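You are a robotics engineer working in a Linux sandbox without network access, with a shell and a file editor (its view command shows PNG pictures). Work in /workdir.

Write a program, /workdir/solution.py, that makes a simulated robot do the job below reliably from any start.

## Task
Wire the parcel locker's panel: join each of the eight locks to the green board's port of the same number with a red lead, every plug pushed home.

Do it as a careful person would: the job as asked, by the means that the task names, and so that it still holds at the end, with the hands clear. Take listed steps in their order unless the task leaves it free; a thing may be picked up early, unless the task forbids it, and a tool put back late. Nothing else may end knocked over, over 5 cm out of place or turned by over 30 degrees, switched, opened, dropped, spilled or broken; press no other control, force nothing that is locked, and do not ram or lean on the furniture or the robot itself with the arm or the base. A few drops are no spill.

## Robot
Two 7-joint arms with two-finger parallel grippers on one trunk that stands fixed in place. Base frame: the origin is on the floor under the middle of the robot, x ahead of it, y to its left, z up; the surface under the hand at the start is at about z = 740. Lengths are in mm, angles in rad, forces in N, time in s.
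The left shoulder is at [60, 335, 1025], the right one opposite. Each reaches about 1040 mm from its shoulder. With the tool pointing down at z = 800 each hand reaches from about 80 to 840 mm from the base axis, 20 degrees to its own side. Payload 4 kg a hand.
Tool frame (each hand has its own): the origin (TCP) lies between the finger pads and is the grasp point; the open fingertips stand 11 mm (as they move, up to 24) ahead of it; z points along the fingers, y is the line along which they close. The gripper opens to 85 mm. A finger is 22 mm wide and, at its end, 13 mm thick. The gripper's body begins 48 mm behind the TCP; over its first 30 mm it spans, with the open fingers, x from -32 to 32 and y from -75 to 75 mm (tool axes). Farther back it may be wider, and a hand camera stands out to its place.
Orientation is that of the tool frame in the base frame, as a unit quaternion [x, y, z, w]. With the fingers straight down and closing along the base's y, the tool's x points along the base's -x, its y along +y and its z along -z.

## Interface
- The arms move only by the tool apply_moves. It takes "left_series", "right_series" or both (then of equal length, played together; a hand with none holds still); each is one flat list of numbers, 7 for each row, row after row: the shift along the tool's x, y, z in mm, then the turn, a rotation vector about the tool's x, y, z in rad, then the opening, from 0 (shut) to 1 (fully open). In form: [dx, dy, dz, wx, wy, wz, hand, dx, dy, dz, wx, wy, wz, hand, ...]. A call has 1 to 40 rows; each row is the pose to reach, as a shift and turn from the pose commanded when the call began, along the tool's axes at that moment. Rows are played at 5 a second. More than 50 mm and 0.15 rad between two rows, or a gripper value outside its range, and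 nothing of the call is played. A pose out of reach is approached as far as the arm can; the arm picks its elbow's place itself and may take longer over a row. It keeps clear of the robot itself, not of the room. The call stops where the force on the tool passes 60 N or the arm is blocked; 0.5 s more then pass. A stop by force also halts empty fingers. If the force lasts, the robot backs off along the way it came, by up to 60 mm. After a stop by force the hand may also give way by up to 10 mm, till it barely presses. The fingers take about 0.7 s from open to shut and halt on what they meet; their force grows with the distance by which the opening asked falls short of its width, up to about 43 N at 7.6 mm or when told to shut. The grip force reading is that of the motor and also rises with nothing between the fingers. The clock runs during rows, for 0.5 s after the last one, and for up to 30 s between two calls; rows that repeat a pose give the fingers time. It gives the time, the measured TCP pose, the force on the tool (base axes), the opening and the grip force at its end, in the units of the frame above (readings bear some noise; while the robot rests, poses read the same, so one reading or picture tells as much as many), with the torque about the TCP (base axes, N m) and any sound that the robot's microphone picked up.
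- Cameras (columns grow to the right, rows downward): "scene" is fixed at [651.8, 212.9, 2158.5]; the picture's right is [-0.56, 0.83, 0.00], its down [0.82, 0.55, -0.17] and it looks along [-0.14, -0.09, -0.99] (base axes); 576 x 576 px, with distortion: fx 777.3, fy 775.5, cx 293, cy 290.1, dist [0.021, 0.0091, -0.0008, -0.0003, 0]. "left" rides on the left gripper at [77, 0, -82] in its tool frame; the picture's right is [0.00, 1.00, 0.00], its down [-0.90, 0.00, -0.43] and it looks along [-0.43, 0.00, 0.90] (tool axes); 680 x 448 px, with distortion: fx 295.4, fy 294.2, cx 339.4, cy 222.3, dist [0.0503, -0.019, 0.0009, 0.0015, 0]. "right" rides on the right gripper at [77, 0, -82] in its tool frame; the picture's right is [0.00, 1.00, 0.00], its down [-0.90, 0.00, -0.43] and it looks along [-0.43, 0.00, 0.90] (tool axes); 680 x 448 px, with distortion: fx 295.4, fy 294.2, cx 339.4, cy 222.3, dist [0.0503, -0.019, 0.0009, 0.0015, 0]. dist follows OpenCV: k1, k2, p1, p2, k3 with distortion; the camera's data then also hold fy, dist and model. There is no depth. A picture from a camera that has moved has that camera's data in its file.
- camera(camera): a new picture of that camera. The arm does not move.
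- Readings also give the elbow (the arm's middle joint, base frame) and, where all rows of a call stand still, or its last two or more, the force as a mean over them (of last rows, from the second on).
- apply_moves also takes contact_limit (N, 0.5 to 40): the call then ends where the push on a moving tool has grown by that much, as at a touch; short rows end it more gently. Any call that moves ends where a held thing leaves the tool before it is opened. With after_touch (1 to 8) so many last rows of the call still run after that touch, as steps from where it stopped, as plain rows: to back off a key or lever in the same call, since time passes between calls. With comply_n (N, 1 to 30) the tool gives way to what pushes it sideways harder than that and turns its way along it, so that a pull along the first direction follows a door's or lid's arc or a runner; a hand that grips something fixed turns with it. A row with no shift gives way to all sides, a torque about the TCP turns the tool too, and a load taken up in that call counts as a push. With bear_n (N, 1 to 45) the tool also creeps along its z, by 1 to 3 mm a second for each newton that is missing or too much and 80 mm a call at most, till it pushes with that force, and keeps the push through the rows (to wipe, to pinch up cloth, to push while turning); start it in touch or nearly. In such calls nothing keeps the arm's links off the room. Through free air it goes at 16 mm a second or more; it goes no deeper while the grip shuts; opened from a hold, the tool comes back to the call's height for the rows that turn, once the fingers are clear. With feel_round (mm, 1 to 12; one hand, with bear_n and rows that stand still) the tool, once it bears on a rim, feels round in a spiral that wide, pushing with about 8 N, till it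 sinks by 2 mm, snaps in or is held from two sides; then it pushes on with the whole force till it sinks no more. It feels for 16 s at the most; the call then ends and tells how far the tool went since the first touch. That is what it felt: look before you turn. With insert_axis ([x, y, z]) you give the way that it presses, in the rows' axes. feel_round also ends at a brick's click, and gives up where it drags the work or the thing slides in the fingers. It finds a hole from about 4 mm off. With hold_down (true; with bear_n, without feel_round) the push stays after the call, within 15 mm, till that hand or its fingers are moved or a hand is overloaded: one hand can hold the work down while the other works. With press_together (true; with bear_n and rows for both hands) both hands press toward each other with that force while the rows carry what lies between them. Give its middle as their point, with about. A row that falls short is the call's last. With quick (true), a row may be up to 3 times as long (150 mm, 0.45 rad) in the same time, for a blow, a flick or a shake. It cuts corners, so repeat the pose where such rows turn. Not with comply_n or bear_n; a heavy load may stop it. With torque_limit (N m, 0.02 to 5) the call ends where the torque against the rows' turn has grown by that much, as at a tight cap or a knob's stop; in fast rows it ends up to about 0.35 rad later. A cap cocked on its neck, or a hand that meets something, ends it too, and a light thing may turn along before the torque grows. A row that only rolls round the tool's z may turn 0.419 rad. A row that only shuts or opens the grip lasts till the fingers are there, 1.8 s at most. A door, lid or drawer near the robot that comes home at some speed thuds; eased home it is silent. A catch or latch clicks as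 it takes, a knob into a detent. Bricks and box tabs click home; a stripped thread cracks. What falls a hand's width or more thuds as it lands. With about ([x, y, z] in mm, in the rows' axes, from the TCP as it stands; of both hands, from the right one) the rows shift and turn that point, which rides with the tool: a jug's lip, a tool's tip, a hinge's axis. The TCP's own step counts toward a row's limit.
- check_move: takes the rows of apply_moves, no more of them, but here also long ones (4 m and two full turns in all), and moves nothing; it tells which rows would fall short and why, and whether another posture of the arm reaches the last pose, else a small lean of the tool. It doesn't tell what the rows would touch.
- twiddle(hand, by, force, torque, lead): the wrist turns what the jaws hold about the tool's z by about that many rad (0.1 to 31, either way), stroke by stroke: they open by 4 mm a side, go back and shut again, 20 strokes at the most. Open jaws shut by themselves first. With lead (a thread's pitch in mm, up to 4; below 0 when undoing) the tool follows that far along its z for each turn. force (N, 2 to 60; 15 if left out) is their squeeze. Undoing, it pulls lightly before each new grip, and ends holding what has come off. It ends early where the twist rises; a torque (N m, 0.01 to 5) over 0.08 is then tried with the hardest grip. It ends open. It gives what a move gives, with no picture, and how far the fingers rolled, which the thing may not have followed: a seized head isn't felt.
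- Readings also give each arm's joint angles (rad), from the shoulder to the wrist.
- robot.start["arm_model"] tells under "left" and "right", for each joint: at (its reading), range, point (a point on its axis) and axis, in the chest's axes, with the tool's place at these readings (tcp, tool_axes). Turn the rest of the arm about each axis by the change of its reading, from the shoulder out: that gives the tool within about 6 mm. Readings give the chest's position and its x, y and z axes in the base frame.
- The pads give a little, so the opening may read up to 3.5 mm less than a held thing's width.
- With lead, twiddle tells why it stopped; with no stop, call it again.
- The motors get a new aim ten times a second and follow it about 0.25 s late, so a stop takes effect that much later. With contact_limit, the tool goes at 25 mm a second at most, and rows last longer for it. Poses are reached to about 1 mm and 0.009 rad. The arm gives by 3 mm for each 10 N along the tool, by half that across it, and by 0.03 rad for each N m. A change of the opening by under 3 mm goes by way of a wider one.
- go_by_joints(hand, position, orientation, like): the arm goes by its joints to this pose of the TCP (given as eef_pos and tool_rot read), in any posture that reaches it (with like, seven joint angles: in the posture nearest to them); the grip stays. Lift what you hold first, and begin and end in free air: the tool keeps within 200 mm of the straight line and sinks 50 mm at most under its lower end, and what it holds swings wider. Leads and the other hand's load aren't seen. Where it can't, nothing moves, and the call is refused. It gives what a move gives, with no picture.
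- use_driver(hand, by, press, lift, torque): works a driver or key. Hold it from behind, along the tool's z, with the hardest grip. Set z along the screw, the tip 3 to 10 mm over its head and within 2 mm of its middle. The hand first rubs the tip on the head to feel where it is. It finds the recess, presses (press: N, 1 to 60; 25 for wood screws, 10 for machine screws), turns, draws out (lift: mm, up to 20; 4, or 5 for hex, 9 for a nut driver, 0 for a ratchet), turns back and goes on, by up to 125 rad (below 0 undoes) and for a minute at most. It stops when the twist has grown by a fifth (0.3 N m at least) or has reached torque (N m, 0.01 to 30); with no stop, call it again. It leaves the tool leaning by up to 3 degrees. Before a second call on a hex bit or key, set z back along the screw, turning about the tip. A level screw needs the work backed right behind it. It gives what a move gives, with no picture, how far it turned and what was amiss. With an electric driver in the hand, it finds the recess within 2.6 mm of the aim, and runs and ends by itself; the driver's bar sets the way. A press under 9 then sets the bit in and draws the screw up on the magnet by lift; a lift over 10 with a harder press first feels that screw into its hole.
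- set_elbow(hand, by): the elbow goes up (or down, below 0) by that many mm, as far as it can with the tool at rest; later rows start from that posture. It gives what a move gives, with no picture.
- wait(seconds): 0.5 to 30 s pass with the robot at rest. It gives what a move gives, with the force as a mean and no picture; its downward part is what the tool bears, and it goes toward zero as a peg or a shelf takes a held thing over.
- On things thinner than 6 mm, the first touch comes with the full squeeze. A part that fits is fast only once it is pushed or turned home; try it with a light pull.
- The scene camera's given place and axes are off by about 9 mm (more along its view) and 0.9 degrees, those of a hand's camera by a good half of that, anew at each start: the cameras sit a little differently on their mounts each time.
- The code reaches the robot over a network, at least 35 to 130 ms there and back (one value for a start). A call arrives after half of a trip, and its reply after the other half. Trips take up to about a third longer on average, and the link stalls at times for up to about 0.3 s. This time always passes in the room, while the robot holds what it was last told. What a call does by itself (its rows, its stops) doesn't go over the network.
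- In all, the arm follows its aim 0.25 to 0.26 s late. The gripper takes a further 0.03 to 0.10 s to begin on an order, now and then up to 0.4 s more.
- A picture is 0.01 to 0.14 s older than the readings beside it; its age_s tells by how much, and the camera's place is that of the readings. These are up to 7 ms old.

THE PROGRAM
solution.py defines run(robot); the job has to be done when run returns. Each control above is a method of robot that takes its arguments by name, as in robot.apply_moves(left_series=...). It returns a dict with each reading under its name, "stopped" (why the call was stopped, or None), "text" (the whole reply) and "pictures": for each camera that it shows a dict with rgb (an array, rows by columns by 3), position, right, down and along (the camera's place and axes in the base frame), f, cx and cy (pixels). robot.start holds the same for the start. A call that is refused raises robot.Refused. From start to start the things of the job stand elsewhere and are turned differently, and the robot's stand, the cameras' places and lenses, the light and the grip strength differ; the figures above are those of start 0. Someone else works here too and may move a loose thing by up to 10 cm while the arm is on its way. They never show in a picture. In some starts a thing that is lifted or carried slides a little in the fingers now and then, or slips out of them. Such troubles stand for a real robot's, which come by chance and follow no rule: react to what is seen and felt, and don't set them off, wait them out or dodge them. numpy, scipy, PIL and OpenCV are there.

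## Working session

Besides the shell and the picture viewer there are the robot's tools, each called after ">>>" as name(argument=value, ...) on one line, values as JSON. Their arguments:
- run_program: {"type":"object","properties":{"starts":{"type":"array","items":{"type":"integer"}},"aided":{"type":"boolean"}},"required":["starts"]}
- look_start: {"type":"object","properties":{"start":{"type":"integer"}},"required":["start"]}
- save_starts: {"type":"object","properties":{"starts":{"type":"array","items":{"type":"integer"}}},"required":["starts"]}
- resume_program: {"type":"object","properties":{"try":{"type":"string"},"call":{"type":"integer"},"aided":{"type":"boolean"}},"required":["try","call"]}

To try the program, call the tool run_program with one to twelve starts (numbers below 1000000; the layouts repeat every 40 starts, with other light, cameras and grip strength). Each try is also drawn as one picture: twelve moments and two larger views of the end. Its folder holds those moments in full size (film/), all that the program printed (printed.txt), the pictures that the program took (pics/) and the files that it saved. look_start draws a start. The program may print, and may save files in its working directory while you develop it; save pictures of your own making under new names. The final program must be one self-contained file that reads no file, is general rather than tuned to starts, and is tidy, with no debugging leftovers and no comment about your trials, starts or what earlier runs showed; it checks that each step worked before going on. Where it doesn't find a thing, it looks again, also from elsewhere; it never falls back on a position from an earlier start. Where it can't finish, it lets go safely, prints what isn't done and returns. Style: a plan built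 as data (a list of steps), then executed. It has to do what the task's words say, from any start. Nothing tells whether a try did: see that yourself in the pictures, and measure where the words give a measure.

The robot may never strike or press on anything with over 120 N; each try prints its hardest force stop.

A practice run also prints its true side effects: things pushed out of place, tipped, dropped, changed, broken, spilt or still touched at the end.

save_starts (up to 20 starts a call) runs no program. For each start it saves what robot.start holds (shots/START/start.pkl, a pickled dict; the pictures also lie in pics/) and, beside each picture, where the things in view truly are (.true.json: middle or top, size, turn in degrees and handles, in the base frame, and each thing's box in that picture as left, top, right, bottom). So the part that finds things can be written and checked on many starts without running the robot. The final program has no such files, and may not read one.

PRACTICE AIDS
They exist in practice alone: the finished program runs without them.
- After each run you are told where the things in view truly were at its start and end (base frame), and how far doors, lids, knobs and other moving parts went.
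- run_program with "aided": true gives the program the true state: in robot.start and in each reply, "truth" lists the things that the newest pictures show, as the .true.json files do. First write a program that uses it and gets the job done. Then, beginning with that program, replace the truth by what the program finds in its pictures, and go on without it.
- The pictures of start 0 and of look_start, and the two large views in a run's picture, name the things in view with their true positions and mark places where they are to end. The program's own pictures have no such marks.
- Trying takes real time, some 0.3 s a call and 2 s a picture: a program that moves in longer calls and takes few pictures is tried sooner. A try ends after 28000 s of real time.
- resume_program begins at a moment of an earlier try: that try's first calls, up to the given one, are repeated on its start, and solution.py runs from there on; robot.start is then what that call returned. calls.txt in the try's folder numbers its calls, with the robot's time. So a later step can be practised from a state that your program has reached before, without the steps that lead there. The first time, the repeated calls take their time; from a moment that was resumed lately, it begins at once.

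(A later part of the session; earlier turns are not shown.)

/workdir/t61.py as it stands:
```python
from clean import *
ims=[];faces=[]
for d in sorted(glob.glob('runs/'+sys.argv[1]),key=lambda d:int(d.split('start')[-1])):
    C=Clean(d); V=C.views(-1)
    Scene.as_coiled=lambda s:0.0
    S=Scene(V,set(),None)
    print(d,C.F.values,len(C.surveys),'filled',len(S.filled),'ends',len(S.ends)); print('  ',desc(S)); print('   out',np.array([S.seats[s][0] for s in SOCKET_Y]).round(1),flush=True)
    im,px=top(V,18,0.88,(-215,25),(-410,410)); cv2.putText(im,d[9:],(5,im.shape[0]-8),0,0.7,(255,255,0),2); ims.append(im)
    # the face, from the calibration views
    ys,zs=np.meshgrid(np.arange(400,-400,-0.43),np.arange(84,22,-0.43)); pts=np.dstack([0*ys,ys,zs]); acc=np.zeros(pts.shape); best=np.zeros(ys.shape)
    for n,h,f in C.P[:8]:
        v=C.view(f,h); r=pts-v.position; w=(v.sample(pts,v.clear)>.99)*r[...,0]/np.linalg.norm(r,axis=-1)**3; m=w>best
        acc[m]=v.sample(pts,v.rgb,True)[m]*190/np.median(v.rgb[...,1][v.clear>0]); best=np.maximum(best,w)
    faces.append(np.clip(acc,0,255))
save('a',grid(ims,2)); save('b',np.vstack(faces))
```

>>> run_program(starts=[321,322,323,324,325,328,329,330,331,332,333,335])

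```text
start 321: the program ran to its end; ended at 835 s after 580 calls; force stops 0; side effects: none; picture: runs/030_start321/film.png
truly, at the start (base frame, mm): lock lead middle [559.0, 354.0, 743.0]; barrel plug middle [677.0, 353.0, 746.0], turned -102.0 degrees; barrel plug middle [667.0, 307.0, 746.0], turned -102.0 degrees; lock lead middle [465.0, 188.0, 743.0]; barrel plug middle [563.0, 254.0, 746.0], turned -68.0 degrees; barrel plug middle [581.0, 210.0, 746.0], turned -68.0 degrees; lock lead middle [427.0, 49.0, 743.0]; barrel plug middle [540.0, 82.0, 746.0], turned -85.0 degrees; barrel plug middle [544.0, 36.0, 746.0], turned -85.0 degrees; lock lead middle [506.0, 107.0, 744.0]; barrel plug middle [621.0, 128.0, 746.0], turned -94.0 degrees; barrel plug middle [618.0, 81.0, 746.0], turned -94.0 degrees; lock lead middle [560.0, -8.0, 743.0]; barrel plug middle [678.0, -17.0, 746.0], turned -109.0 degrees; barrel plug middle [663.0, -61.0, 746.0], turned -109.0 degrees; lock lead middle [569.0, -179.0, 743.0]
truly, at the end (base frame, mm): lock lead middle [620.0, 219.0, 760.0]; barrel plug middle [717.0, 341.0, 776.0], turned -89.0 degrees; barrel plug middle [717.0, 99.0, 776.0], turned -90.0 degrees; lock lead middle [615.0, 171.0, 760.0]; barrel plug middle [716.0, 279.0, 776.0], turned -89.0 degrees; barrel plug middle [717.0, 65.0, 776.0], turned -90.0 degrees; lock lead middle [608.0, 75.0, 758.0]; barrel plug middle [717.0, 155.0, 776.0], turned -90.0 degrees; barrel plug middle [717.0, -3.0, 776.0], turned -90.0 degrees; lock lead middle [611.0, 121.0, 757.0]; barrel plug middle [717.0, 217.0, 776.0], turned -89.0 degrees; barrel plug middle [717.0, 31.0, 776.0], turned -90.0 degrees; lock lead middle [608.0, -118.0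, 759.0]; barrel plug middle [717.0, -37.0, 776.0], turned -90.0 degrees; barrel plug middle [717.0, -195.0, 776.0], turned -90.0 degrees; lock lead middle [611.0, -160.0, 758.0]
All eight locks are wired.

start 322: the program ran to its end; ended at 762 s after 532 calls; force stops 0; side effects: none; picture: runs/030_start322/film.png
truly, at the start (base frame, mm): lock lead middle [431.0, 371.0, 743.0]; barrel plug middle [544.0, 394.0, 746.0], turned -99.0 degrees; barrel plug middle [546.0, 322.0, 746.0], turned -106.0 degrees; lock lead middle [541.0, 375.0, 744.0]; barrel plug middle [651.0, 329.0, 746.0], turned -126.0 degrees; barrel plug middle [621.0, 293.0, 746.0], turned -119.0 degrees; lock lead middle [533.0, 228.0, 743.0]; barrel plug middle [649.0, 205.0, 746.0], turned -113.0 degrees; barrel plug middle [630.0, 162.0, 746.0], turned -113.0 degrees; lock lead middle [501.0, 12.0, 745.0]; barrel plug middle [584.0, 98.0, 747.0], turned -51.0 degrees; barrel plug middle [607.0, 57.0, 747.0], turned -55.0 degrees; lock lead middle [500.0, 40.0, 744.0]; barrel plug middle [615.0, 1.0, 746.0], turned -118.0 degrees; barrel plug middle [579.0, -45.0, 747.0], turned -131.0 degrees; lock lead middle [546.0, -123.0, 743.0]
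truly, at the end (base frame, mm): lock lead middle [614.0, 222.0, 761.0]; barrel plug middle [717.0, 329.0, 776.0], turned -90.0 degrees; barrel plug middle [717.0, 115.0, 776.0], turned -91.0 degrees; lock lead middle [620.0, 270.0, 760.0]; barrel plug middle [717.0, 391.0, 776.0], turned -90.0 degrees; barrel plug middle [717.0, 149.0, 776.0], turned -90.0 degrees; lock lead middle [612.0, 175.0, 757.0]; barrel plug middle [717.0, 267.0, 776.0], turned -90.0 degrees; barrel plug middle [717.0, 81.0, 776.0], turned -90.0 degrees; lock lead middle [613.0, 104.0, 758.0]; barrel plug middle [717.0, 205.0, 776.0], turned -90.0 degrees; barrel plug middle [717.0, 47.0, 776.0], turned -90.0 degrees; lock lead middle [614.0, -42.0, 758.0]; barrel plug middle [717.0, 13.0, 776.0], turned -90.0 degrees; barrel plug middle [717.0, -145.0, 776.0], turned -91.0 degrees; lock lead middle [611.0, -114.0, 758.0]
All eight locks are wired.

start 323: the program ran to its end; ended at 770 s after 534 calls; force stops 0; side effects: none; picture: runs/030_start323/film.png
truly, at the start (base frame, mm): lock lead middle [447.0, 383.0, 743.0]; barrel plug middle [564.0, 396.0, 746.0], turned -96.0 degrees; barrel plug middle [560.0, 349.0, 746.0], turned -95.0 degrees; lock lead middle [399.0, 204.0, 743.0]; barrel plug middle [497.0, 270.0, 746.0], turned -67.0 degrees; barrel plug middle [515.0, 227.0, 746.0], turned -67.0 degrees; lock lead middle [489.0, 203.0, 748.0]; barrel plug middle [603.0, 182.0, 746.0], turned -112.0 degrees; barrel plug middle [586.0, 138.0, 746.0], turned -112.0 degrees; lock lead middle [433.0, 57.0, 744.0]; barrel plug middle [552.0, 90.0, 746.0], turned -83.0 degrees; barrel plug middle [544.0, 41.0, 746.0], turned -85.0 degrees; lock lead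 middle [483.0, 25.0, 743.0]; barrel plug middle [599.0, 2.0, 746.0], turned -114.0 degrees; barrel plug middle [579.0, -41.0, 746.0], turned -110.0 degrees; lock lead middle [455.0, -162.0, 744.0]
truly, at the end (base frame, mm): lock lead middle [570.0, 270.0, 762.0]; barrel plug middle [667.0, 391.0, 776.0], turned -90.0 degrees; barrel plug middle [667.0, 149.0, 776.0], turned -90.0 degrees; lock lead middle [565.0, 223.0, 759.0]; barrel plug middle [667.0, 329.0, 776.0], turned -90.0 degrees; barrel plug middle [667.0, 115.0, 776.0], turned -90.0 degrees; lock lead middle [563.0, 146.0, 762.0]; barrel plug middle [667.0, 205.0, 776.0], turned -90.0 degrees; barrel plug middle [667.0, 47.0, 776.0], turned -90.0 degrees; lock lead middle [561.0, 173.0, 760.0]; barrel plug middle [667.0, 267.0, 776.0], turned -90.0 degrees; barrel plug middle [667.0, 81.0, 776.0], turned -90.0 degrees; lock lead middle [558.0, -64.0, 758.0]; barrel plug middle [667.0, 13.0, 776.0], turned -90.0 degrees; barrel plug middle [667.0, -145.0, 776.0], turned -90.0 degrees; lock lead middle [573.0, -125.0, 762.0]
All eight locks are wired.

start 324: the program ran to its end; ended at 753 s after 531 calls; force stops 0; side effects: none; picture: runs/030_start324/film.png
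truly, at the start (base frame, mm): lock lead middle [388.0, 383.0, 745.0]; barrel plug middle [486.0, 450.0, 746.0], turned -65.0 degrees; barrel plug middle [499.0, 410.0, 747.0], turned -63.0 degrees; lock lead middle [469.0, 409.0, 743.0]; barrel plug middle [585.0, 423.0, 746.0], turned -95.0 degrees; barrel plug middle [582.0, 376.0, 746.0], turned -94.0 degrees; lock lead middle [420.0, 281.0, 743.0]; barrel plug middle [530.0, 239.0, 746.0], turned -123.0 degrees; barrel plug middle [504.0, 199.0, 746.0], turned -123.0 degrees; lock lead middle [426.0, 142.0, 743.0]; barrel plug middle [542.0, 158.0, 746.0], turned -94.0 degrees; barrel plug middle [539.0, 111.0, 746.0], turned -94.0 degrees; lock lead middle [457.0, 46.0, 743.0]; barrel plug middle [574.0, 61.0, 746.0], turned -94.0 degrees; barrel plug middle [570.0, 14.0, 746.0], turned -94.0 degrees; lock lead middle [381.0, -31.0, 743.0]
truly, at the end (base frame, mm): lock lead middle [520.0, 320.0, 760.0]; barrel plug middle [617.0, 441.0, 776.0], turned -90.0 degrees; barrel plug middle [617.0, 199.0, 776.0], turned -90.0 degrees; lock lead middle [515.0, 273.0, 759.0]; barrel plug middle [617.0, 379.0, 776.0], turned -90.0 degrees; barrel plug middle [617.0, 165.0, 776.0], turned -90.0 degrees; lock lead middle [511.0, 226.0, 758.0]; barrel plug middle [617.0, 317.0, 776.0], turned -90.0 degrees; barrel plug middle [617.0, 131.0, 776.0], turned -90.0 degrees; lock lead middle [508.0, 175.0, 758.0]; barrel plug middle [617.0, 255.0, 776.0], turned -90.0 degrees; barrel plug middle [617.0, 97.0, 776.0], turned -90.0 degrees; lock lead middle [508.0, -14.0, 759.0]; barrel plug middle [617.0, 63.0, 776.0], turned -90.0 degrees; barrel plug middle [617.0, -95.0, 776.0], turned -91.0 degrees; lock lead middle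 [511.0, -64.0, 758.0]
All eight locks are wired.

start 325: the program ran to its end; ended at 902 s after 604 calls; force stops 0; side effects: none; picture: runs/030_start325/film.png
truly, at the start (base frame, mm): lock lead middle [395.0, 234.0, 743.0]; barrel plug middle [506.0, 272.0, 746.0], turned -83.0 degrees; barrel plug middle [512.0, 225.0, 746.0], turned -83.0 degrees; lock lead middle [365.0, 100.0, 743.0]; barrel plug middle [476.0, 138.0, 746.0], turned -82.0 degrees; barrel plug middle [482.0, 92.0, 746.0], turned -82.0 degrees; lock lead middle [339.0, 16.0, 743.0]; barrel plug middle [449.0, 57.0, 746.0], turned -82.0 degrees; barrel plug middle [456.0, 10.0, 746.0], turned -81.0 degrees; lock lead middle [405.0, -48.0, 743.0]; barrel plug middle [515.0, -19.0, 746.0], turned -95.0 degrees; barrel plug middle [524.0, -64.0, 746.0], turned -88.0 degrees; lock lead middle [388.0, -88.0, 744.0]; barrel plug middle [493.0, -139.0, 746.0], turned -122.0 degrees; barrel plug middle [480.0, -155.0, 746.0], turned -116.0 degrees; lock lead middle [314.0, -262.0, 743.0]
truly, at the end (base frame, mm): lock lead middle [470.0, 119.0, 762.0]; barrel plug middle [567.0, 241.0, 776.0], turned -90.0 degrees; barrel plug middle [567.0, -1.0, 776.0], turned -90.0 degrees; lock lead middle [465.0, 73.0, 760.0]; barrel plug middle [567.0, 179.0, 776.0], turned -90.0 degrees; barrel plug middle [567.0, -35.0, 776.0], turned -90.0 degrees; lock lead middle [461.0, 24.0, 759.0]; barrel plug middle [567.0, 117.0, 776.0], turned -90.0 degrees; barrel plug middle [567.0, -69.0, 776.0], turned -90.0 degrees; lock lead middle [458.0, -24.0, 758.0]; barrel plug middle [567.0, 55.0, 776.0], turned -90.0 degrees; barrel plug middle [567.0, -103.0, 776.0], turned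 -90.0 degrees; lock lead middle [458.0, -216.0, 759.0]; barrel plug middle [567.0, -137.0, 776.0], turned -91.0 degrees; barrel plug middle [567.0, -295.0, 776.0], turned -90.0 degrees; lock lead middle [462.0, -263.0, 759.0]
All eight locks are wired.

start 328: the program ran to its end; ended at 852 s after 582 calls; force stops 0; side effects: none; picture: runs/030_start328/film.png
truly, at the start (base frame, mm): lock lead middle [474.0, 287.0, 743.0]; barrel plug middle [591.0, 309.0, 746.0], turned -95.0 degrees; barrel plug middle [587.0, 262.0, 746.0], turned -95.0 degrees; lock lead middle [340.0, 32.0, 744.0]; barrel plug middle [453.0, 70.0, 747.0], turned -82.0 degrees; barrel plug middle [457.0, 24.0, 746.0], turned -83.0 degrees; lock lead middle [464.0, 62.0, 743.0]; barrel plug middle [575.0, 100.0, 746.0], turned -83.0 degrees; barrel plug middle [581.0, 53.0, 746.0], turned -83.0 degrees; lock lead middle [419.0, -91.0, 743.0]; barrel plug middle [535.0, -68.0, 746.0], turned -91.0 degrees; barrel plug middle [534.0, -115.0, 746.0], turned -91.0 degrees; lock lead middle [391.0, -181.0, 743.0]; barrel plug middle [506.0, -158.0, 746.0], turned -90.0 degrees; barrel plug middle [506.0, -205.0, 746.0], turned -90.0 degrees; lock lead middle [417.0, -280.0, 743.0]
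truly, at the end (base frame, mm): lock lead middle [516.0, 82.0, 758.0]; barrel plug middle [617.0, 179.0, 776.0], turned -90.0 degrees; barrel plug middle [617.0, -35.0, 776.0], turned -90.0 degrees; lock lead middle [511.0, 26.0, 758.0]; barrel plug middle [617.0, 117.0, 776.0], turned -89.0 degrees; barrel plug middle [617.0, -69.0, 776.0], turned -90.0 degrees; lock lead middle [522.0, 114.0, 760.0]; barrel plug middle [617.0, 241.0, 776.0], turned -89.0 degrees; barrel plug middle [617.0, -1.0, 776.0], turned -90.0 degrees; lock lead middle [508.0, -22.0, 759.0]; barrel plug middle [617.0, 55.0, 776.0], turned -90.0 degrees; barrel plug middle [617.0, -103.0, 776.0], turned -89.0 degrees; lock lead middle [508.0, -215.0, 757.0]; barrel plug middle [617.0, -137.0, 776.0], turned -90.0 degrees; barrel plug middle [617.0, -295.0, 775.0], turned -90.0 degrees; lock lead middle [517.0, -302.0, 758.0]
All eight locks are wired.

start 329: the program ran to its end; ended at 819 s after 555 calls; force stops 0; side effects: none; picture: runs/030_start329/film.png
truly, at the start (base frame, mm): lock lead middle [464.0, 467.0, 743.0]; barrel plug middle [581.0, 463.0, 746.0], turned -103.0 degrees; barrel plug middle [571.0, 418.0, 746.0], turned -103.0 degrees; lock lead middle [518.0, 397.0, 743.0]; barrel plug middle [637.0, 390.0, 746.0], turned -109.0 degrees; barrel plug middle [622.0, 345.0, 746.0], turned -109.0 degrees; lock lead middle [478.0, 274.0, 743.0]; barrel plug middle [593.0, 248.0, 746.0], turned -115.0 degrees; barrel plug middle [574.0, 205.0, 746.0], turned -114.0 degrees; lock lead middle [478.0, 172.0, 743.0]; barrel plug middle [593.0, 148.0, 746.0], turned -113.0 degrees; barrel plug middle [574.0, 104.0, 746.0], turned -113.0 degrees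; lock lead middle [440.0, 40.0, 743.0]; barrel plug middle [555.0, 63.0, 746.0], turned -90.0 degrees; barrel plug middle [555.0, 16.0, 746.0], turned -90.0 degrees; lock lead middle [515.0, -17.0, 743.0]
truly, at the end (base frame, mm): lock lead middle [570.0, 320.0, 760.0]; barrel plug middle [667.0, 441.0, 776.0], turned -90.0 degrees; barrel plug middle [667.0, 199.0, 776.0], turned -90.0 degrees; lock lead middle [565.0, 269.0, 759.0]; barrel plug middle [666.0, 379.0, 776.0], turned -90.0 degrees; barrel plug middle [667.0, 165.0, 776.0], turned -90.0 degrees; lock lead middle [561.0, 225.0, 758.0]; barrel plug middle [667.0, 317.0, 776.0], turned -90.0 degrees; barrel plug middle [667.0, 131.0, 776.0], turned -90.0 degrees; lock lead middle [558.0, 177.0, 759.0]; barrel plug middle [667.0, 255.0, 776.0], turned -90.0 degrees; barrel plug middle [667.0, 97.0, 776.0], turned -90.0 degrees; lock lead middle [558.0, -14.0, 758.0]; barrel plug middle [667.0, 63.0, 776.0], turned -90.0 degrees; barrel plug middle [667.0, -95.0, 776.0], turned -90.0 degrees; lock lead middle [562.0, -67.0, 758.0]
All eight locks are wired.

start 330: the program ran to its end; ended at 770 s after 557 calls; force stops 0; side effects: none; picture: runs/030_start330/film.png
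truly, at the start (base frame, mm): lock lead middle [464.0, 294.0, 745.0]; barrel plug middle [581.0, 276.0, 746.0], turned -116.0 degrees; barrel plug middle [561.0, 233.0, 746.0], turned -116.0 degrees; lock lead middle [510.0, 185.0, 743.0]; barrel plug middle [624.0, 155.0, 746.0], turned -116.0 degrees; barrel plug middle [603.0, 113.0, 746.0], turned -116.0 degrees; lock lead middle [448.0, 22.0, 743.0]; barrel plug middle [559.0, 62.0, 746.0], turned -82.0 degrees; barrel plug middle [566.0, 16.0, 746.0], turned -82.0 degrees; lock lead middle [501.0, -42.0, 743.0]; barrel plug middle [619.0, -43.0, 746.0], turned -102.0 degrees; barrel plug middle [609.0, -89.0, 746.0], turned -102.0 degrees; lock lead middle [463.0, -183.0, 743.0]; barrel plug middle [577.0, -154.0, 746.0], turned -87.0 degrees; barrel plug middle [579.0, -201.0, 746.0], turned -87.0 degrees; lock lead middle [517.0, -283.0, 743.0]
truly, at the end (base frame, mm): lock lead middle [569.0, 118.0, 763.0]; barrel plug middle [667.0, 241.0, 776.0], turned -90.0 degrees; barrel plug middle [667.0, -1.0, 776.0], turned -90.0 degrees; lock lead middle [566.0, 60.0, 760.0]; barrel plug middle [667.0, 179.0, 776.0], turned -90.0 degrees; barrel plug middle [667.0, -35.0, 776.0], turned -90.0 degrees; lock lead middle [563.0, 29.0, 758.0]; barrel plug middle [667.0, 117.0, 776.0], turned -89.0 degrees; barrel plug middle [667.0, -69.0, 776.0], turned -90.0 degrees; lock lead middle [558.0, -23.0, 758.0]; barrel plug middle [667.0, 55.0, 776.0], turned -90.0 degrees; barrel plug middle [667.0, -103.0, 776.0], turned -91.0 degrees; lock lead middle [559.0, -212.0, 758.0]; barrel plug middle [667.0, -137.0, 776.0], turned -90.0 degrees; barrel plug middle [667.0, -295.0, 776.0], turned -89.0 degrees; lock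 lead middle [563.0, -274.0, 759.0]
All eight locks are wired.

start 331: the program ran to its end; ended at 877 s after 605 calls; force stops 0; side effects: none; picture: runs/030_start331/film.png
truly, at the start (base frame, mm): lock lead middle [482.0, 281.0, 743.0]; barrel plug middle [600.0, 292.0, 746.0], turned -96.0 degrees; barrel plug middle [594.0, 245.0, 746.0], turned -96.0 degrees; lock lead middle [559.0, 242.0, 744.0]; barrel plug middle [670.0, 208.0, 746.0], turned -119.0 degrees; barrel plug middle [647.0, 166.0, 746.0], turned -118.0 degrees; lock lead middle [537.0, 157.0, 743.0]; barrel plug middle [647.0, 116.0, 746.0], turned -122.0 degrees; barrel plug middle [622.0, 76.0, 746.0], turned -122.0 degrees; lock lead middle [573.0, 4.0, 744.0]; barrel plug middle [682.0, 44.0, 746.0], turned -75.0 degrees; barrel plug middle [690.0, 1.0, 746.0], turned -84.0 degrees; lock lead middle [500.0, -41.0, 744.0]; barrel plug middle [605.0, -85.0, 747.0], turned -123.0 degrees; barrel plug middle [590.0, -119.0, 746.0], turned -121.0 degrees; lock lead middle [545.0, -139.0, 743.0]
truly, at the end (base frame, mm): lock lead middle [620.0, 169.0, 760.0]; barrel plug middle [717.0, 291.0, 776.0], turned -90.0 degrees; barrel plug middle [717.0, 49.0, 776.0], turned -90.0 degrees; lock lead middle [615.0, 122.0, 758.0]; barrel plug middle [717.0, 229.0, 776.0], turned -90.0 degrees; barrel plug middle [717.0, 15.0, 776.0], turned -90.0 degrees; lock lead middle [611.0, 74.0, 758.0]; barrel plug middle [717.0, 167.0, 776.0], turned -90.0 degrees; barrel plug middle [717.0, -19.0, 776.0], turned -90.0 degrees; lock lead middle [616.0, -4.0, 757.0]; barrel plug middle [717.0, 105.0, 775.0], turned -91.0 degrees; barrel plug middle [717.0, -53.0, 775.0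], turned -89.0 degrees; lock lead middle [612.0, -147.0, 760.0]; barrel plug middle [717.0, -87.0, 776.0], turned -90.0 degrees; barrel plug middle [717.0, -245.0, 776.0], turned -90.0 degrees; lock lead middle [611.0, -212.0, 758.0]
All eight locks are wired.

start 332: the program ran to its end; ended at 922 s after 660 calls; force stops 0; side effects: none; picture: runs/030_start332/film.png
truly, at the start (base frame, mm): lock lead middle [565.0, 223.0, 745.0]; barrel plug middle [650.0, 304.0, 746.0], turned -54.0 degrees; barrel plug middle [672.0, 272.0, 746.0], turned -54.0 degrees; lock lead middle [547.0, 201.0, 744.0]; barrel plug middle [663.0, 208.0, 747.0], turned -100.0 degrees; barrel plug middle [659.0, 163.0, 746.0], turned -95.0 degrees; lock lead middle [483.0, 77.0, 743.0]; barrel plug middle [600.0, 91.0, 746.0], turned -95.0 degrees; barrel plug middle [596.0, 45.0, 746.0], turned -95.0 degrees; lock lead middle [482.0, -43.0, 744.0]; barrel plug middle [596.0, -14.0, 746.0], turned -87.0 degrees; barrel plug middle [598.0, -61.0, 746.0], turned -88.0 degrees; lock lead middle [566.0, -70.0, 743.0]; barrel plug middle [683.0, -54.0, 746.0], turned -94.0 degrees; barrel plug middle [680.0, -101.0, 746.0], turned -94.0 degrees; lock lead middle [547.0, -166.0, 743.0]
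truly, at the end (base frame, mm): lock lead middle [620.0, 170.0, 759.0]; barrel plug middle [717.0, 291.0, 776.0], turned -90.0 degrees; barrel plug middle [717.0, 49.0, 776.0], turned -91.0 degrees; lock lead middle [615.0, 122.0, 758.0]; barrel plug middle [716.0, 229.0, 775.0], turned -90.0 degrees; barrel plug middle [717.0, 15.0, 776.0], turned -90.0 degrees; lock lead middle [611.0, 72.0, 758.0]; barrel plug middle [717.0, 167.0, 775.0], turned -90.0 degrees; barrel plug middle [717.0, -19.0, 776.0], turned -90.0 degrees; lock lead middle [608.0, 28.0, 759.0]; barrel plug middle [717.0, 105.0, 776.0], turned -90.0 degrees; barrel plug middle [717.0, -53.0, 776.0], turned -90.0 degrees; lock lead middle [608.0, -159.0, 757.0]; barrel plug middle [717.0, -87.0, 776.0], turned -90.0 degrees; barrel plug middle [717.0, -245.0, 775.0], turned -91.0 degrees; lock lead middle [611.0, -212.0, 758.0]
Letting go to look again: another cable lies over the plug.
All eight locks are wired.

start 333: the program ran to its end; ended at 827 s after 579 calls; force stops 0; side effects: none; picture: runs/030_start333/film.png
truly, at the start (base frame, mm): lock lead middle [375.0, 325.0, 743.0]; barrel plug middle [491.0, 346.0, 746.0], turned -91.0 degrees; barrel plug middle [490.0, 299.0, 746.0], turned -91.0 degrees; lock lead middle [355.0, 258.0, 743.0]; barrel plug middle [472.0, 259.0, 746.0], turned -101.0 degrees; barrel plug middle [463.0, 213.0, 746.0], turned -101.0 degrees; lock lead middle [306.0, 57.0, 743.0]; barrel plug middle [401.0, 125.0, 746.0], turned -66.0 degrees; barrel plug middle [420.0, 82.0, 746.0], turned -66.0 degrees; lock lead middle [389.0, 106.0, 745.0]; barrel plug middle [505.0, 114.0, 746.0], turned -98.0 degrees; barrel plug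 middle [498.0, 67.0, 746.0], turned -98.0 degrees; lock lead middle [413.0, -58.0, 743.0]; barrel plug middle [525.0, -23.0, 746.0], turned -84.0 degrees; barrel plug middle [530.0, -70.0, 746.0], turned -84.0 degrees; lock lead middle [343.0, -183.0, 743.0]
truly, at the end (base frame, mm): lock lead middle [470.0, 219.0, 760.0]; barrel plug middle [567.0, 341.0, 776.0], turned -90.0 degrees; barrel plug middle [567.0, 99.0, 776.0], turned -90.0 degrees; lock lead middle [465.0, 171.0, 759.0]; barrel plug middle [567.0, 279.0, 776.0], turned -90.0 degrees; barrel plug middle [567.0, 65.0, 776.0], turned -90.0 degrees; lock lead middle [461.0, 127.0, 759.0]; barrel plug middle [567.0, 217.0, 775.0], turned -90.0 degrees; barrel plug middle [567.0, 31.0, 776.0], turned -90.0 degrees; lock lead middle [458.0, 74.0, 761.0]; barrel plug middle [567.0, 155.0, 776.0], turned -90.0 degrees; barrel plug middle [567.0, -3.0, 776.0], turned -90.0 degrees; lock lead middle [461.0, -163.0, 758.0]; barrel plug middle [567.0, -71.0, 776.0], turned -90.0 degrees; barrel plug middle [566.0, -257.0, 776.0], turned -91.0 degrees; lock lead middle [465.0, -209.0, 760.0]
All eight locks are wired.

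start 335: the program ran to its end; ended at 859 s after 606 calls; force stops 0; side effects: none; picture: runs/030_start335/film.png
truly, at the start (base frame, mm): lock lead middle [438.0, 291.0, 743.0]; barrel plug middle [555.0, 304.0, 746.0], turned -95.0 degrees; barrel plug middle [551.0, 257.0, 746.0], turned -95.0 degrees; lock lead middle [362.0, 190.0, 744.0]; barrel plug middle [471.0, 205.0, 746.0], turned -97.0 degrees; barrel plug middle [481.0, 172.0, 746.0], turned -90.0 degrees; lock lead middle [394.0, 125.0, 745.0]; barrel plug middle [505.0, 104.0, 746.0], turned -111.0 degrees; barrel plug middle [498.0, 65.0, 746.0], turned -114.0 degrees; lock lead middle [421.0, -13.0, 743.0]; barrel plug middle [539.0, -14.0, 746.0], turned -102.0 degrees; barrel plug middle [529.0, -60.0, 746.0], turned -102.0 degrees; lock lead middle [411.0, -131.0, 743.0]; barrel plug middle [526.0, -104.0, 746.0], turned -89.0 degrees; barrel plug middle [527.0, -151.0, 746.0], turned -89.0 degrees; lock lead middle [401.0, -242.0, 743.0]
truly, at the end (base frame, mm): lock lead middle [515.0, 123.0, 759.0]; barrel plug middle [617.0, 229.0, 776.0], turned -90.0 degrees; barrel plug middle [617.0, 15.0, 776.0], turned -90.0 degrees; lock lead middle [521.0, 167.0, 760.0]; barrel plug middle [617.0, 291.0, 776.0], turned -90.0 degrees; barrel plug middle [617.0, 49.0, 776.0], turned -90.0 degrees; lock lead middle [511.0, 78.0, 758.0]; barrel plug middle [617.0, 167.0, 776.0], turned -90.0 degrees; barrel plug middle [617.0, -19.0, 776.0], turned -90.0 degrees; lock lead middle [508.0, 26.0, 758.0]; barrel plug middle [617.0, 105.0, 776.0], turned -90.0 degrees; barrel plug middle [617.0, -53.0, 776.0], turned -90.0 degrees; lock lead middle [508.0, -167.0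, 758.0]; barrel plug middle [617.0, -87.0, 776.0], turned -90.0 degrees; barrel plug middle [617.0, -245.0, 776.0], turned -90.0 degrees; lock lead middle [511.0, -214.0, 757.0]
All eight locks are wired.
```

>>> save_starts(starts=[321,322,323,324,325,328,329,330,331,332,333,335])

```text
shots/321: start.pkl, pics/000_scene.true.json, pics/000_right.true.json, pics/000_left.true.json
shots/322: start.pkl, pics/000_scene.true.json, pics/000_right.true.json, pics/000_left.true.json
shots/323: start.pkl, pics/000_scene.true.json, pics/000_right.true.json, pics/000_left.true.json
shots/324: start.pkl, pics/000_scene.true.json, pics/000_right.true.json, pics/000_left.true.json
shots/325: start.pkl, pics/000_scene.true.json, pics/000_right.true.json, pics/000_left.true.json
shots/328: start.pkl, pics/000_scene.true.json, pics/000_right.true.json, pics/000_left.true.json
shots/329: start.pkl, pics/000_scene.true.json, pics/000_right.true.json, pics/000_left.true.json
shots/330: start.pkl, pics/000_scene.true.json, pics/000_right.true.json, pics/000_left.true.json
shots/331: start.pkl, pics/000_scene.true.json, pics/000_right.true.json, pics/000_left.true.json
shots/332: start.pkl, pics/000_scene.true.json, pics/000_right.true.json, pics/000_left.true.json
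shots/333: start.pkl, pics/000_scene.true.json, pics/000_right.true.json, pics/000_left.true.json
shots/335: start.pkl, pics/000_scene.true.json, pics/000_right.true.json, pics/000_left.true.json
```

```bash
cd /workdir && time python3 t61.py '030_start*'
```

```text
runs/030_start321 [729.31 -20.69 739.25   0.  ] 19 filled 16 ends 16
   P8-L8 13/39 ; P7-L7 14/41 ; P6-L6 15/44 ; P5-L5 16/39 ; P4-L4 14/43 ; P3-L3 11/50 ; P2-L2 14/43 ; P1-L1 12/50
   out [-0.8 -0.7 -1.4 -0.9 -1.4 -1.5 -1.7 -1.  -0.7 -1.5 -0.5 -0.8 -1.1 -1.6 -2.  -1.2]
runs/030_start322 [729.98  31.41 739.82  -0.  ] 17 filled 16 ends 16
   P8-L8 14/47 ; P7-L7 15/50 ; P6-L6 15/44 ; P5-L5 16/1 ; P4-L4 16/1 ; P3-L3 14/40 ; P2-L2 14/38 ; P1-L1 14/50
   out [-1.3 -0.8 -1.6 -1.2 -1.3 -1.1 -1.1 -1.5 -1.1 -1.1 -1.  -1.1 -1.5 -1.5 -1.  -1.8]
runs/030_start323 [679.83  30.37 739.13  -0.  ] 17 filled 16 ends 16
   P8-L8 16/3 ; P7-L7 12/16 ; P6-L6 50/3 ; P5-L5 16/30 ; P4-L4 16/20 ; P3-L3 14/20 ; P2-L2 14/36 ; P1-L1 12/38
   out [-1.5 -1.1 -1.5 -0.8 -1.5 -0.9 -1.2 -1.6 -0.9 -1.  -1.  -1.5 -1.  -1.6 -1.9 -1.4]
runs/030_start324 [630.17  80.3  739.51  -0.  ] 17 filled 16 ends 16
   P8-L8 13/36 ; P7-L7 14/50 ; P6-L6 15/29 ; P5-L5 14/29 ; P4-L4 13/15 ; P3-L3 14/41 ; P2-L2 14/15 ; P1-L1 12/50
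   out [-1.2 -1.  -1.  -0.9 -1.3 -0.9 -1.5 -1.  -0.4 -0.8 -1.  -1.  -1.3 -1.1 -1.8 -2.3]
runs/030_start325 [ 579.36 -118.82  739.91   -0.  ] 20 filled 16 ends 16
   P8-L8 13/50 ; P7-L7 15/44 ; P6-L6 11/44 ; P5-L5 14/44 ; P4-L4 15/41 ; P3-L3 14/41 ; P2-L2 15/43 ; P1-L1 12/50
   out [-1.5 -1.3 -1.3 -1.  -1.2 -1.1 -1.1 -1.4 -1.5 -1.3 -1.3 -1.5 -1.2 -1.  -1.2 -1.1]
runs/030_start328 [ 630.35 -120.3   740.36    0.  ] 19 filled 16 ends 16
   P8-L8 15/38 ; P7-L7 15/19 ; P6-L6 14/19 ; P5-L5 14/27 ; P4-L4 13/41 ; P3-L3 15/41 ; P2-L2 14/50 ; P1-L1 18/41
   out [-1.3 -1.  -0.9 -0.8 -1.4 -1.2 -1.3 -1.5 -0.6 -0.9 -1.2 -1.   0.3 -0.6 -1.2 -0.6]
runs/030_start329 [679.4   79.68 739.9    0.  ] 18 filled 16 ends 16
   P8-L8 12/37 ; P7-L7 16/50 ; P6-L6 17/13 ; P5-L5 14/13 ; P4-L4 16/40 ; P3-L3 15/40 ; P2-L2 15/42 ; P1-L1 14/43
   out [-0.8 -0.6 -0.8 -1.2 -0.8 -1.4 -1.   0.1 -0.9 -0.2 -0.8 -0.9 -1.3 -1.6 -1.3 -1.3]
runs/030_start330 [ 679.71 -119.4   739.61   -0.  ] 18 filled 16 ends 16
   P8-L8 15/50 ; P7-L7 13/14 ; P6-L6 16/14 ; P5-L5 14/16 ; P4-L4 13/14 ; P3-L3 16/11 ; P2-L2 13/11 ; P1-L1 13/41
   out [-1.6 -0.9 -1.  -1.1 -1.3  0.2 -0.9 -1.3 -1.2 -1.  -0.7 -1.1 -0.7 -1.6 -1.5 -1.5]
runs/030_start331 [728.62 -69.35 739.14   0.  ] 20 filled 16 ends 16
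   P8-L8 13/47 ; P7-L7 13/45 ; P6-L6 16/12 ; P5-L5 15/3 ; P4-L4 17/3 ; P3-L3 14/50 ; P2-L2 12/50 ; P1-L1 12/50
   out [-0.7 -0.6 -0.8 -0.1 -0.7 -1.4 -1.1 -1.1 -0.9 -0.8 -0.6 -0.  -1.4 -1.3 -1.6 -1.8]
runs/030_start332 [728.88 -69.58 739.43   0.  ] 22 filled 16 ends 16
   P8-L8 12/33 ; P7-L7 14/39 ; P6-L6 14/10 ; P5-L5 16/10 ; P4-L4 13/40 ; P3-L3 15/40 ; P2-L2 13/46 ; P1-L1 13/50
   out [-0.7 -0.7 -1.4 -0.5 -1.1 -1.4  0.1 -1.1 -0.9 -0.2 -0.3 -1.1  0.3 -0.7 -0.7 -1.6]
runs/030_start333 [579.67 -19.   739.34  -0.  ] 19 filled 16 ends 16
   P8-L8 12/49 ; P7-L7 15/42 ; P6-L6 13/43 ; P5-L5 13/42 ; P4-L4 13/46 ; P3-L3 13/50 ; P2-L2 14/46 ; P1-L1 14/50
   out [-1.1 -0.7 -0.7 -1.2 -1.  -1.  -1.1 -1.7 -1.2 -1.  -0.3 -1.  -1.3 -2.4 -1.5 -1.9]
runs/030_start335 [629.04 -70.14 739.7    0.  ] 20 filled 16 ends 16
   P8-L8 12/40 ; P7-L7 15/38 ; P6-L6 14/43 ; P5-L5 17/38 ; P4-L4 14/13 ; P3-L3 14/13 ; P2-L2 14/47 ; P1-L1 12/50
   out [-0.6 -0.4 -0.8  0.  -0.8 -0.2 -0.5 -0.7 -0.  -0.8 -0.7 -1.  -0.5 -0.6 -1.1 -1.2]
real	1m29.627s
user	1m29.325s
sys	0m4.211s
```

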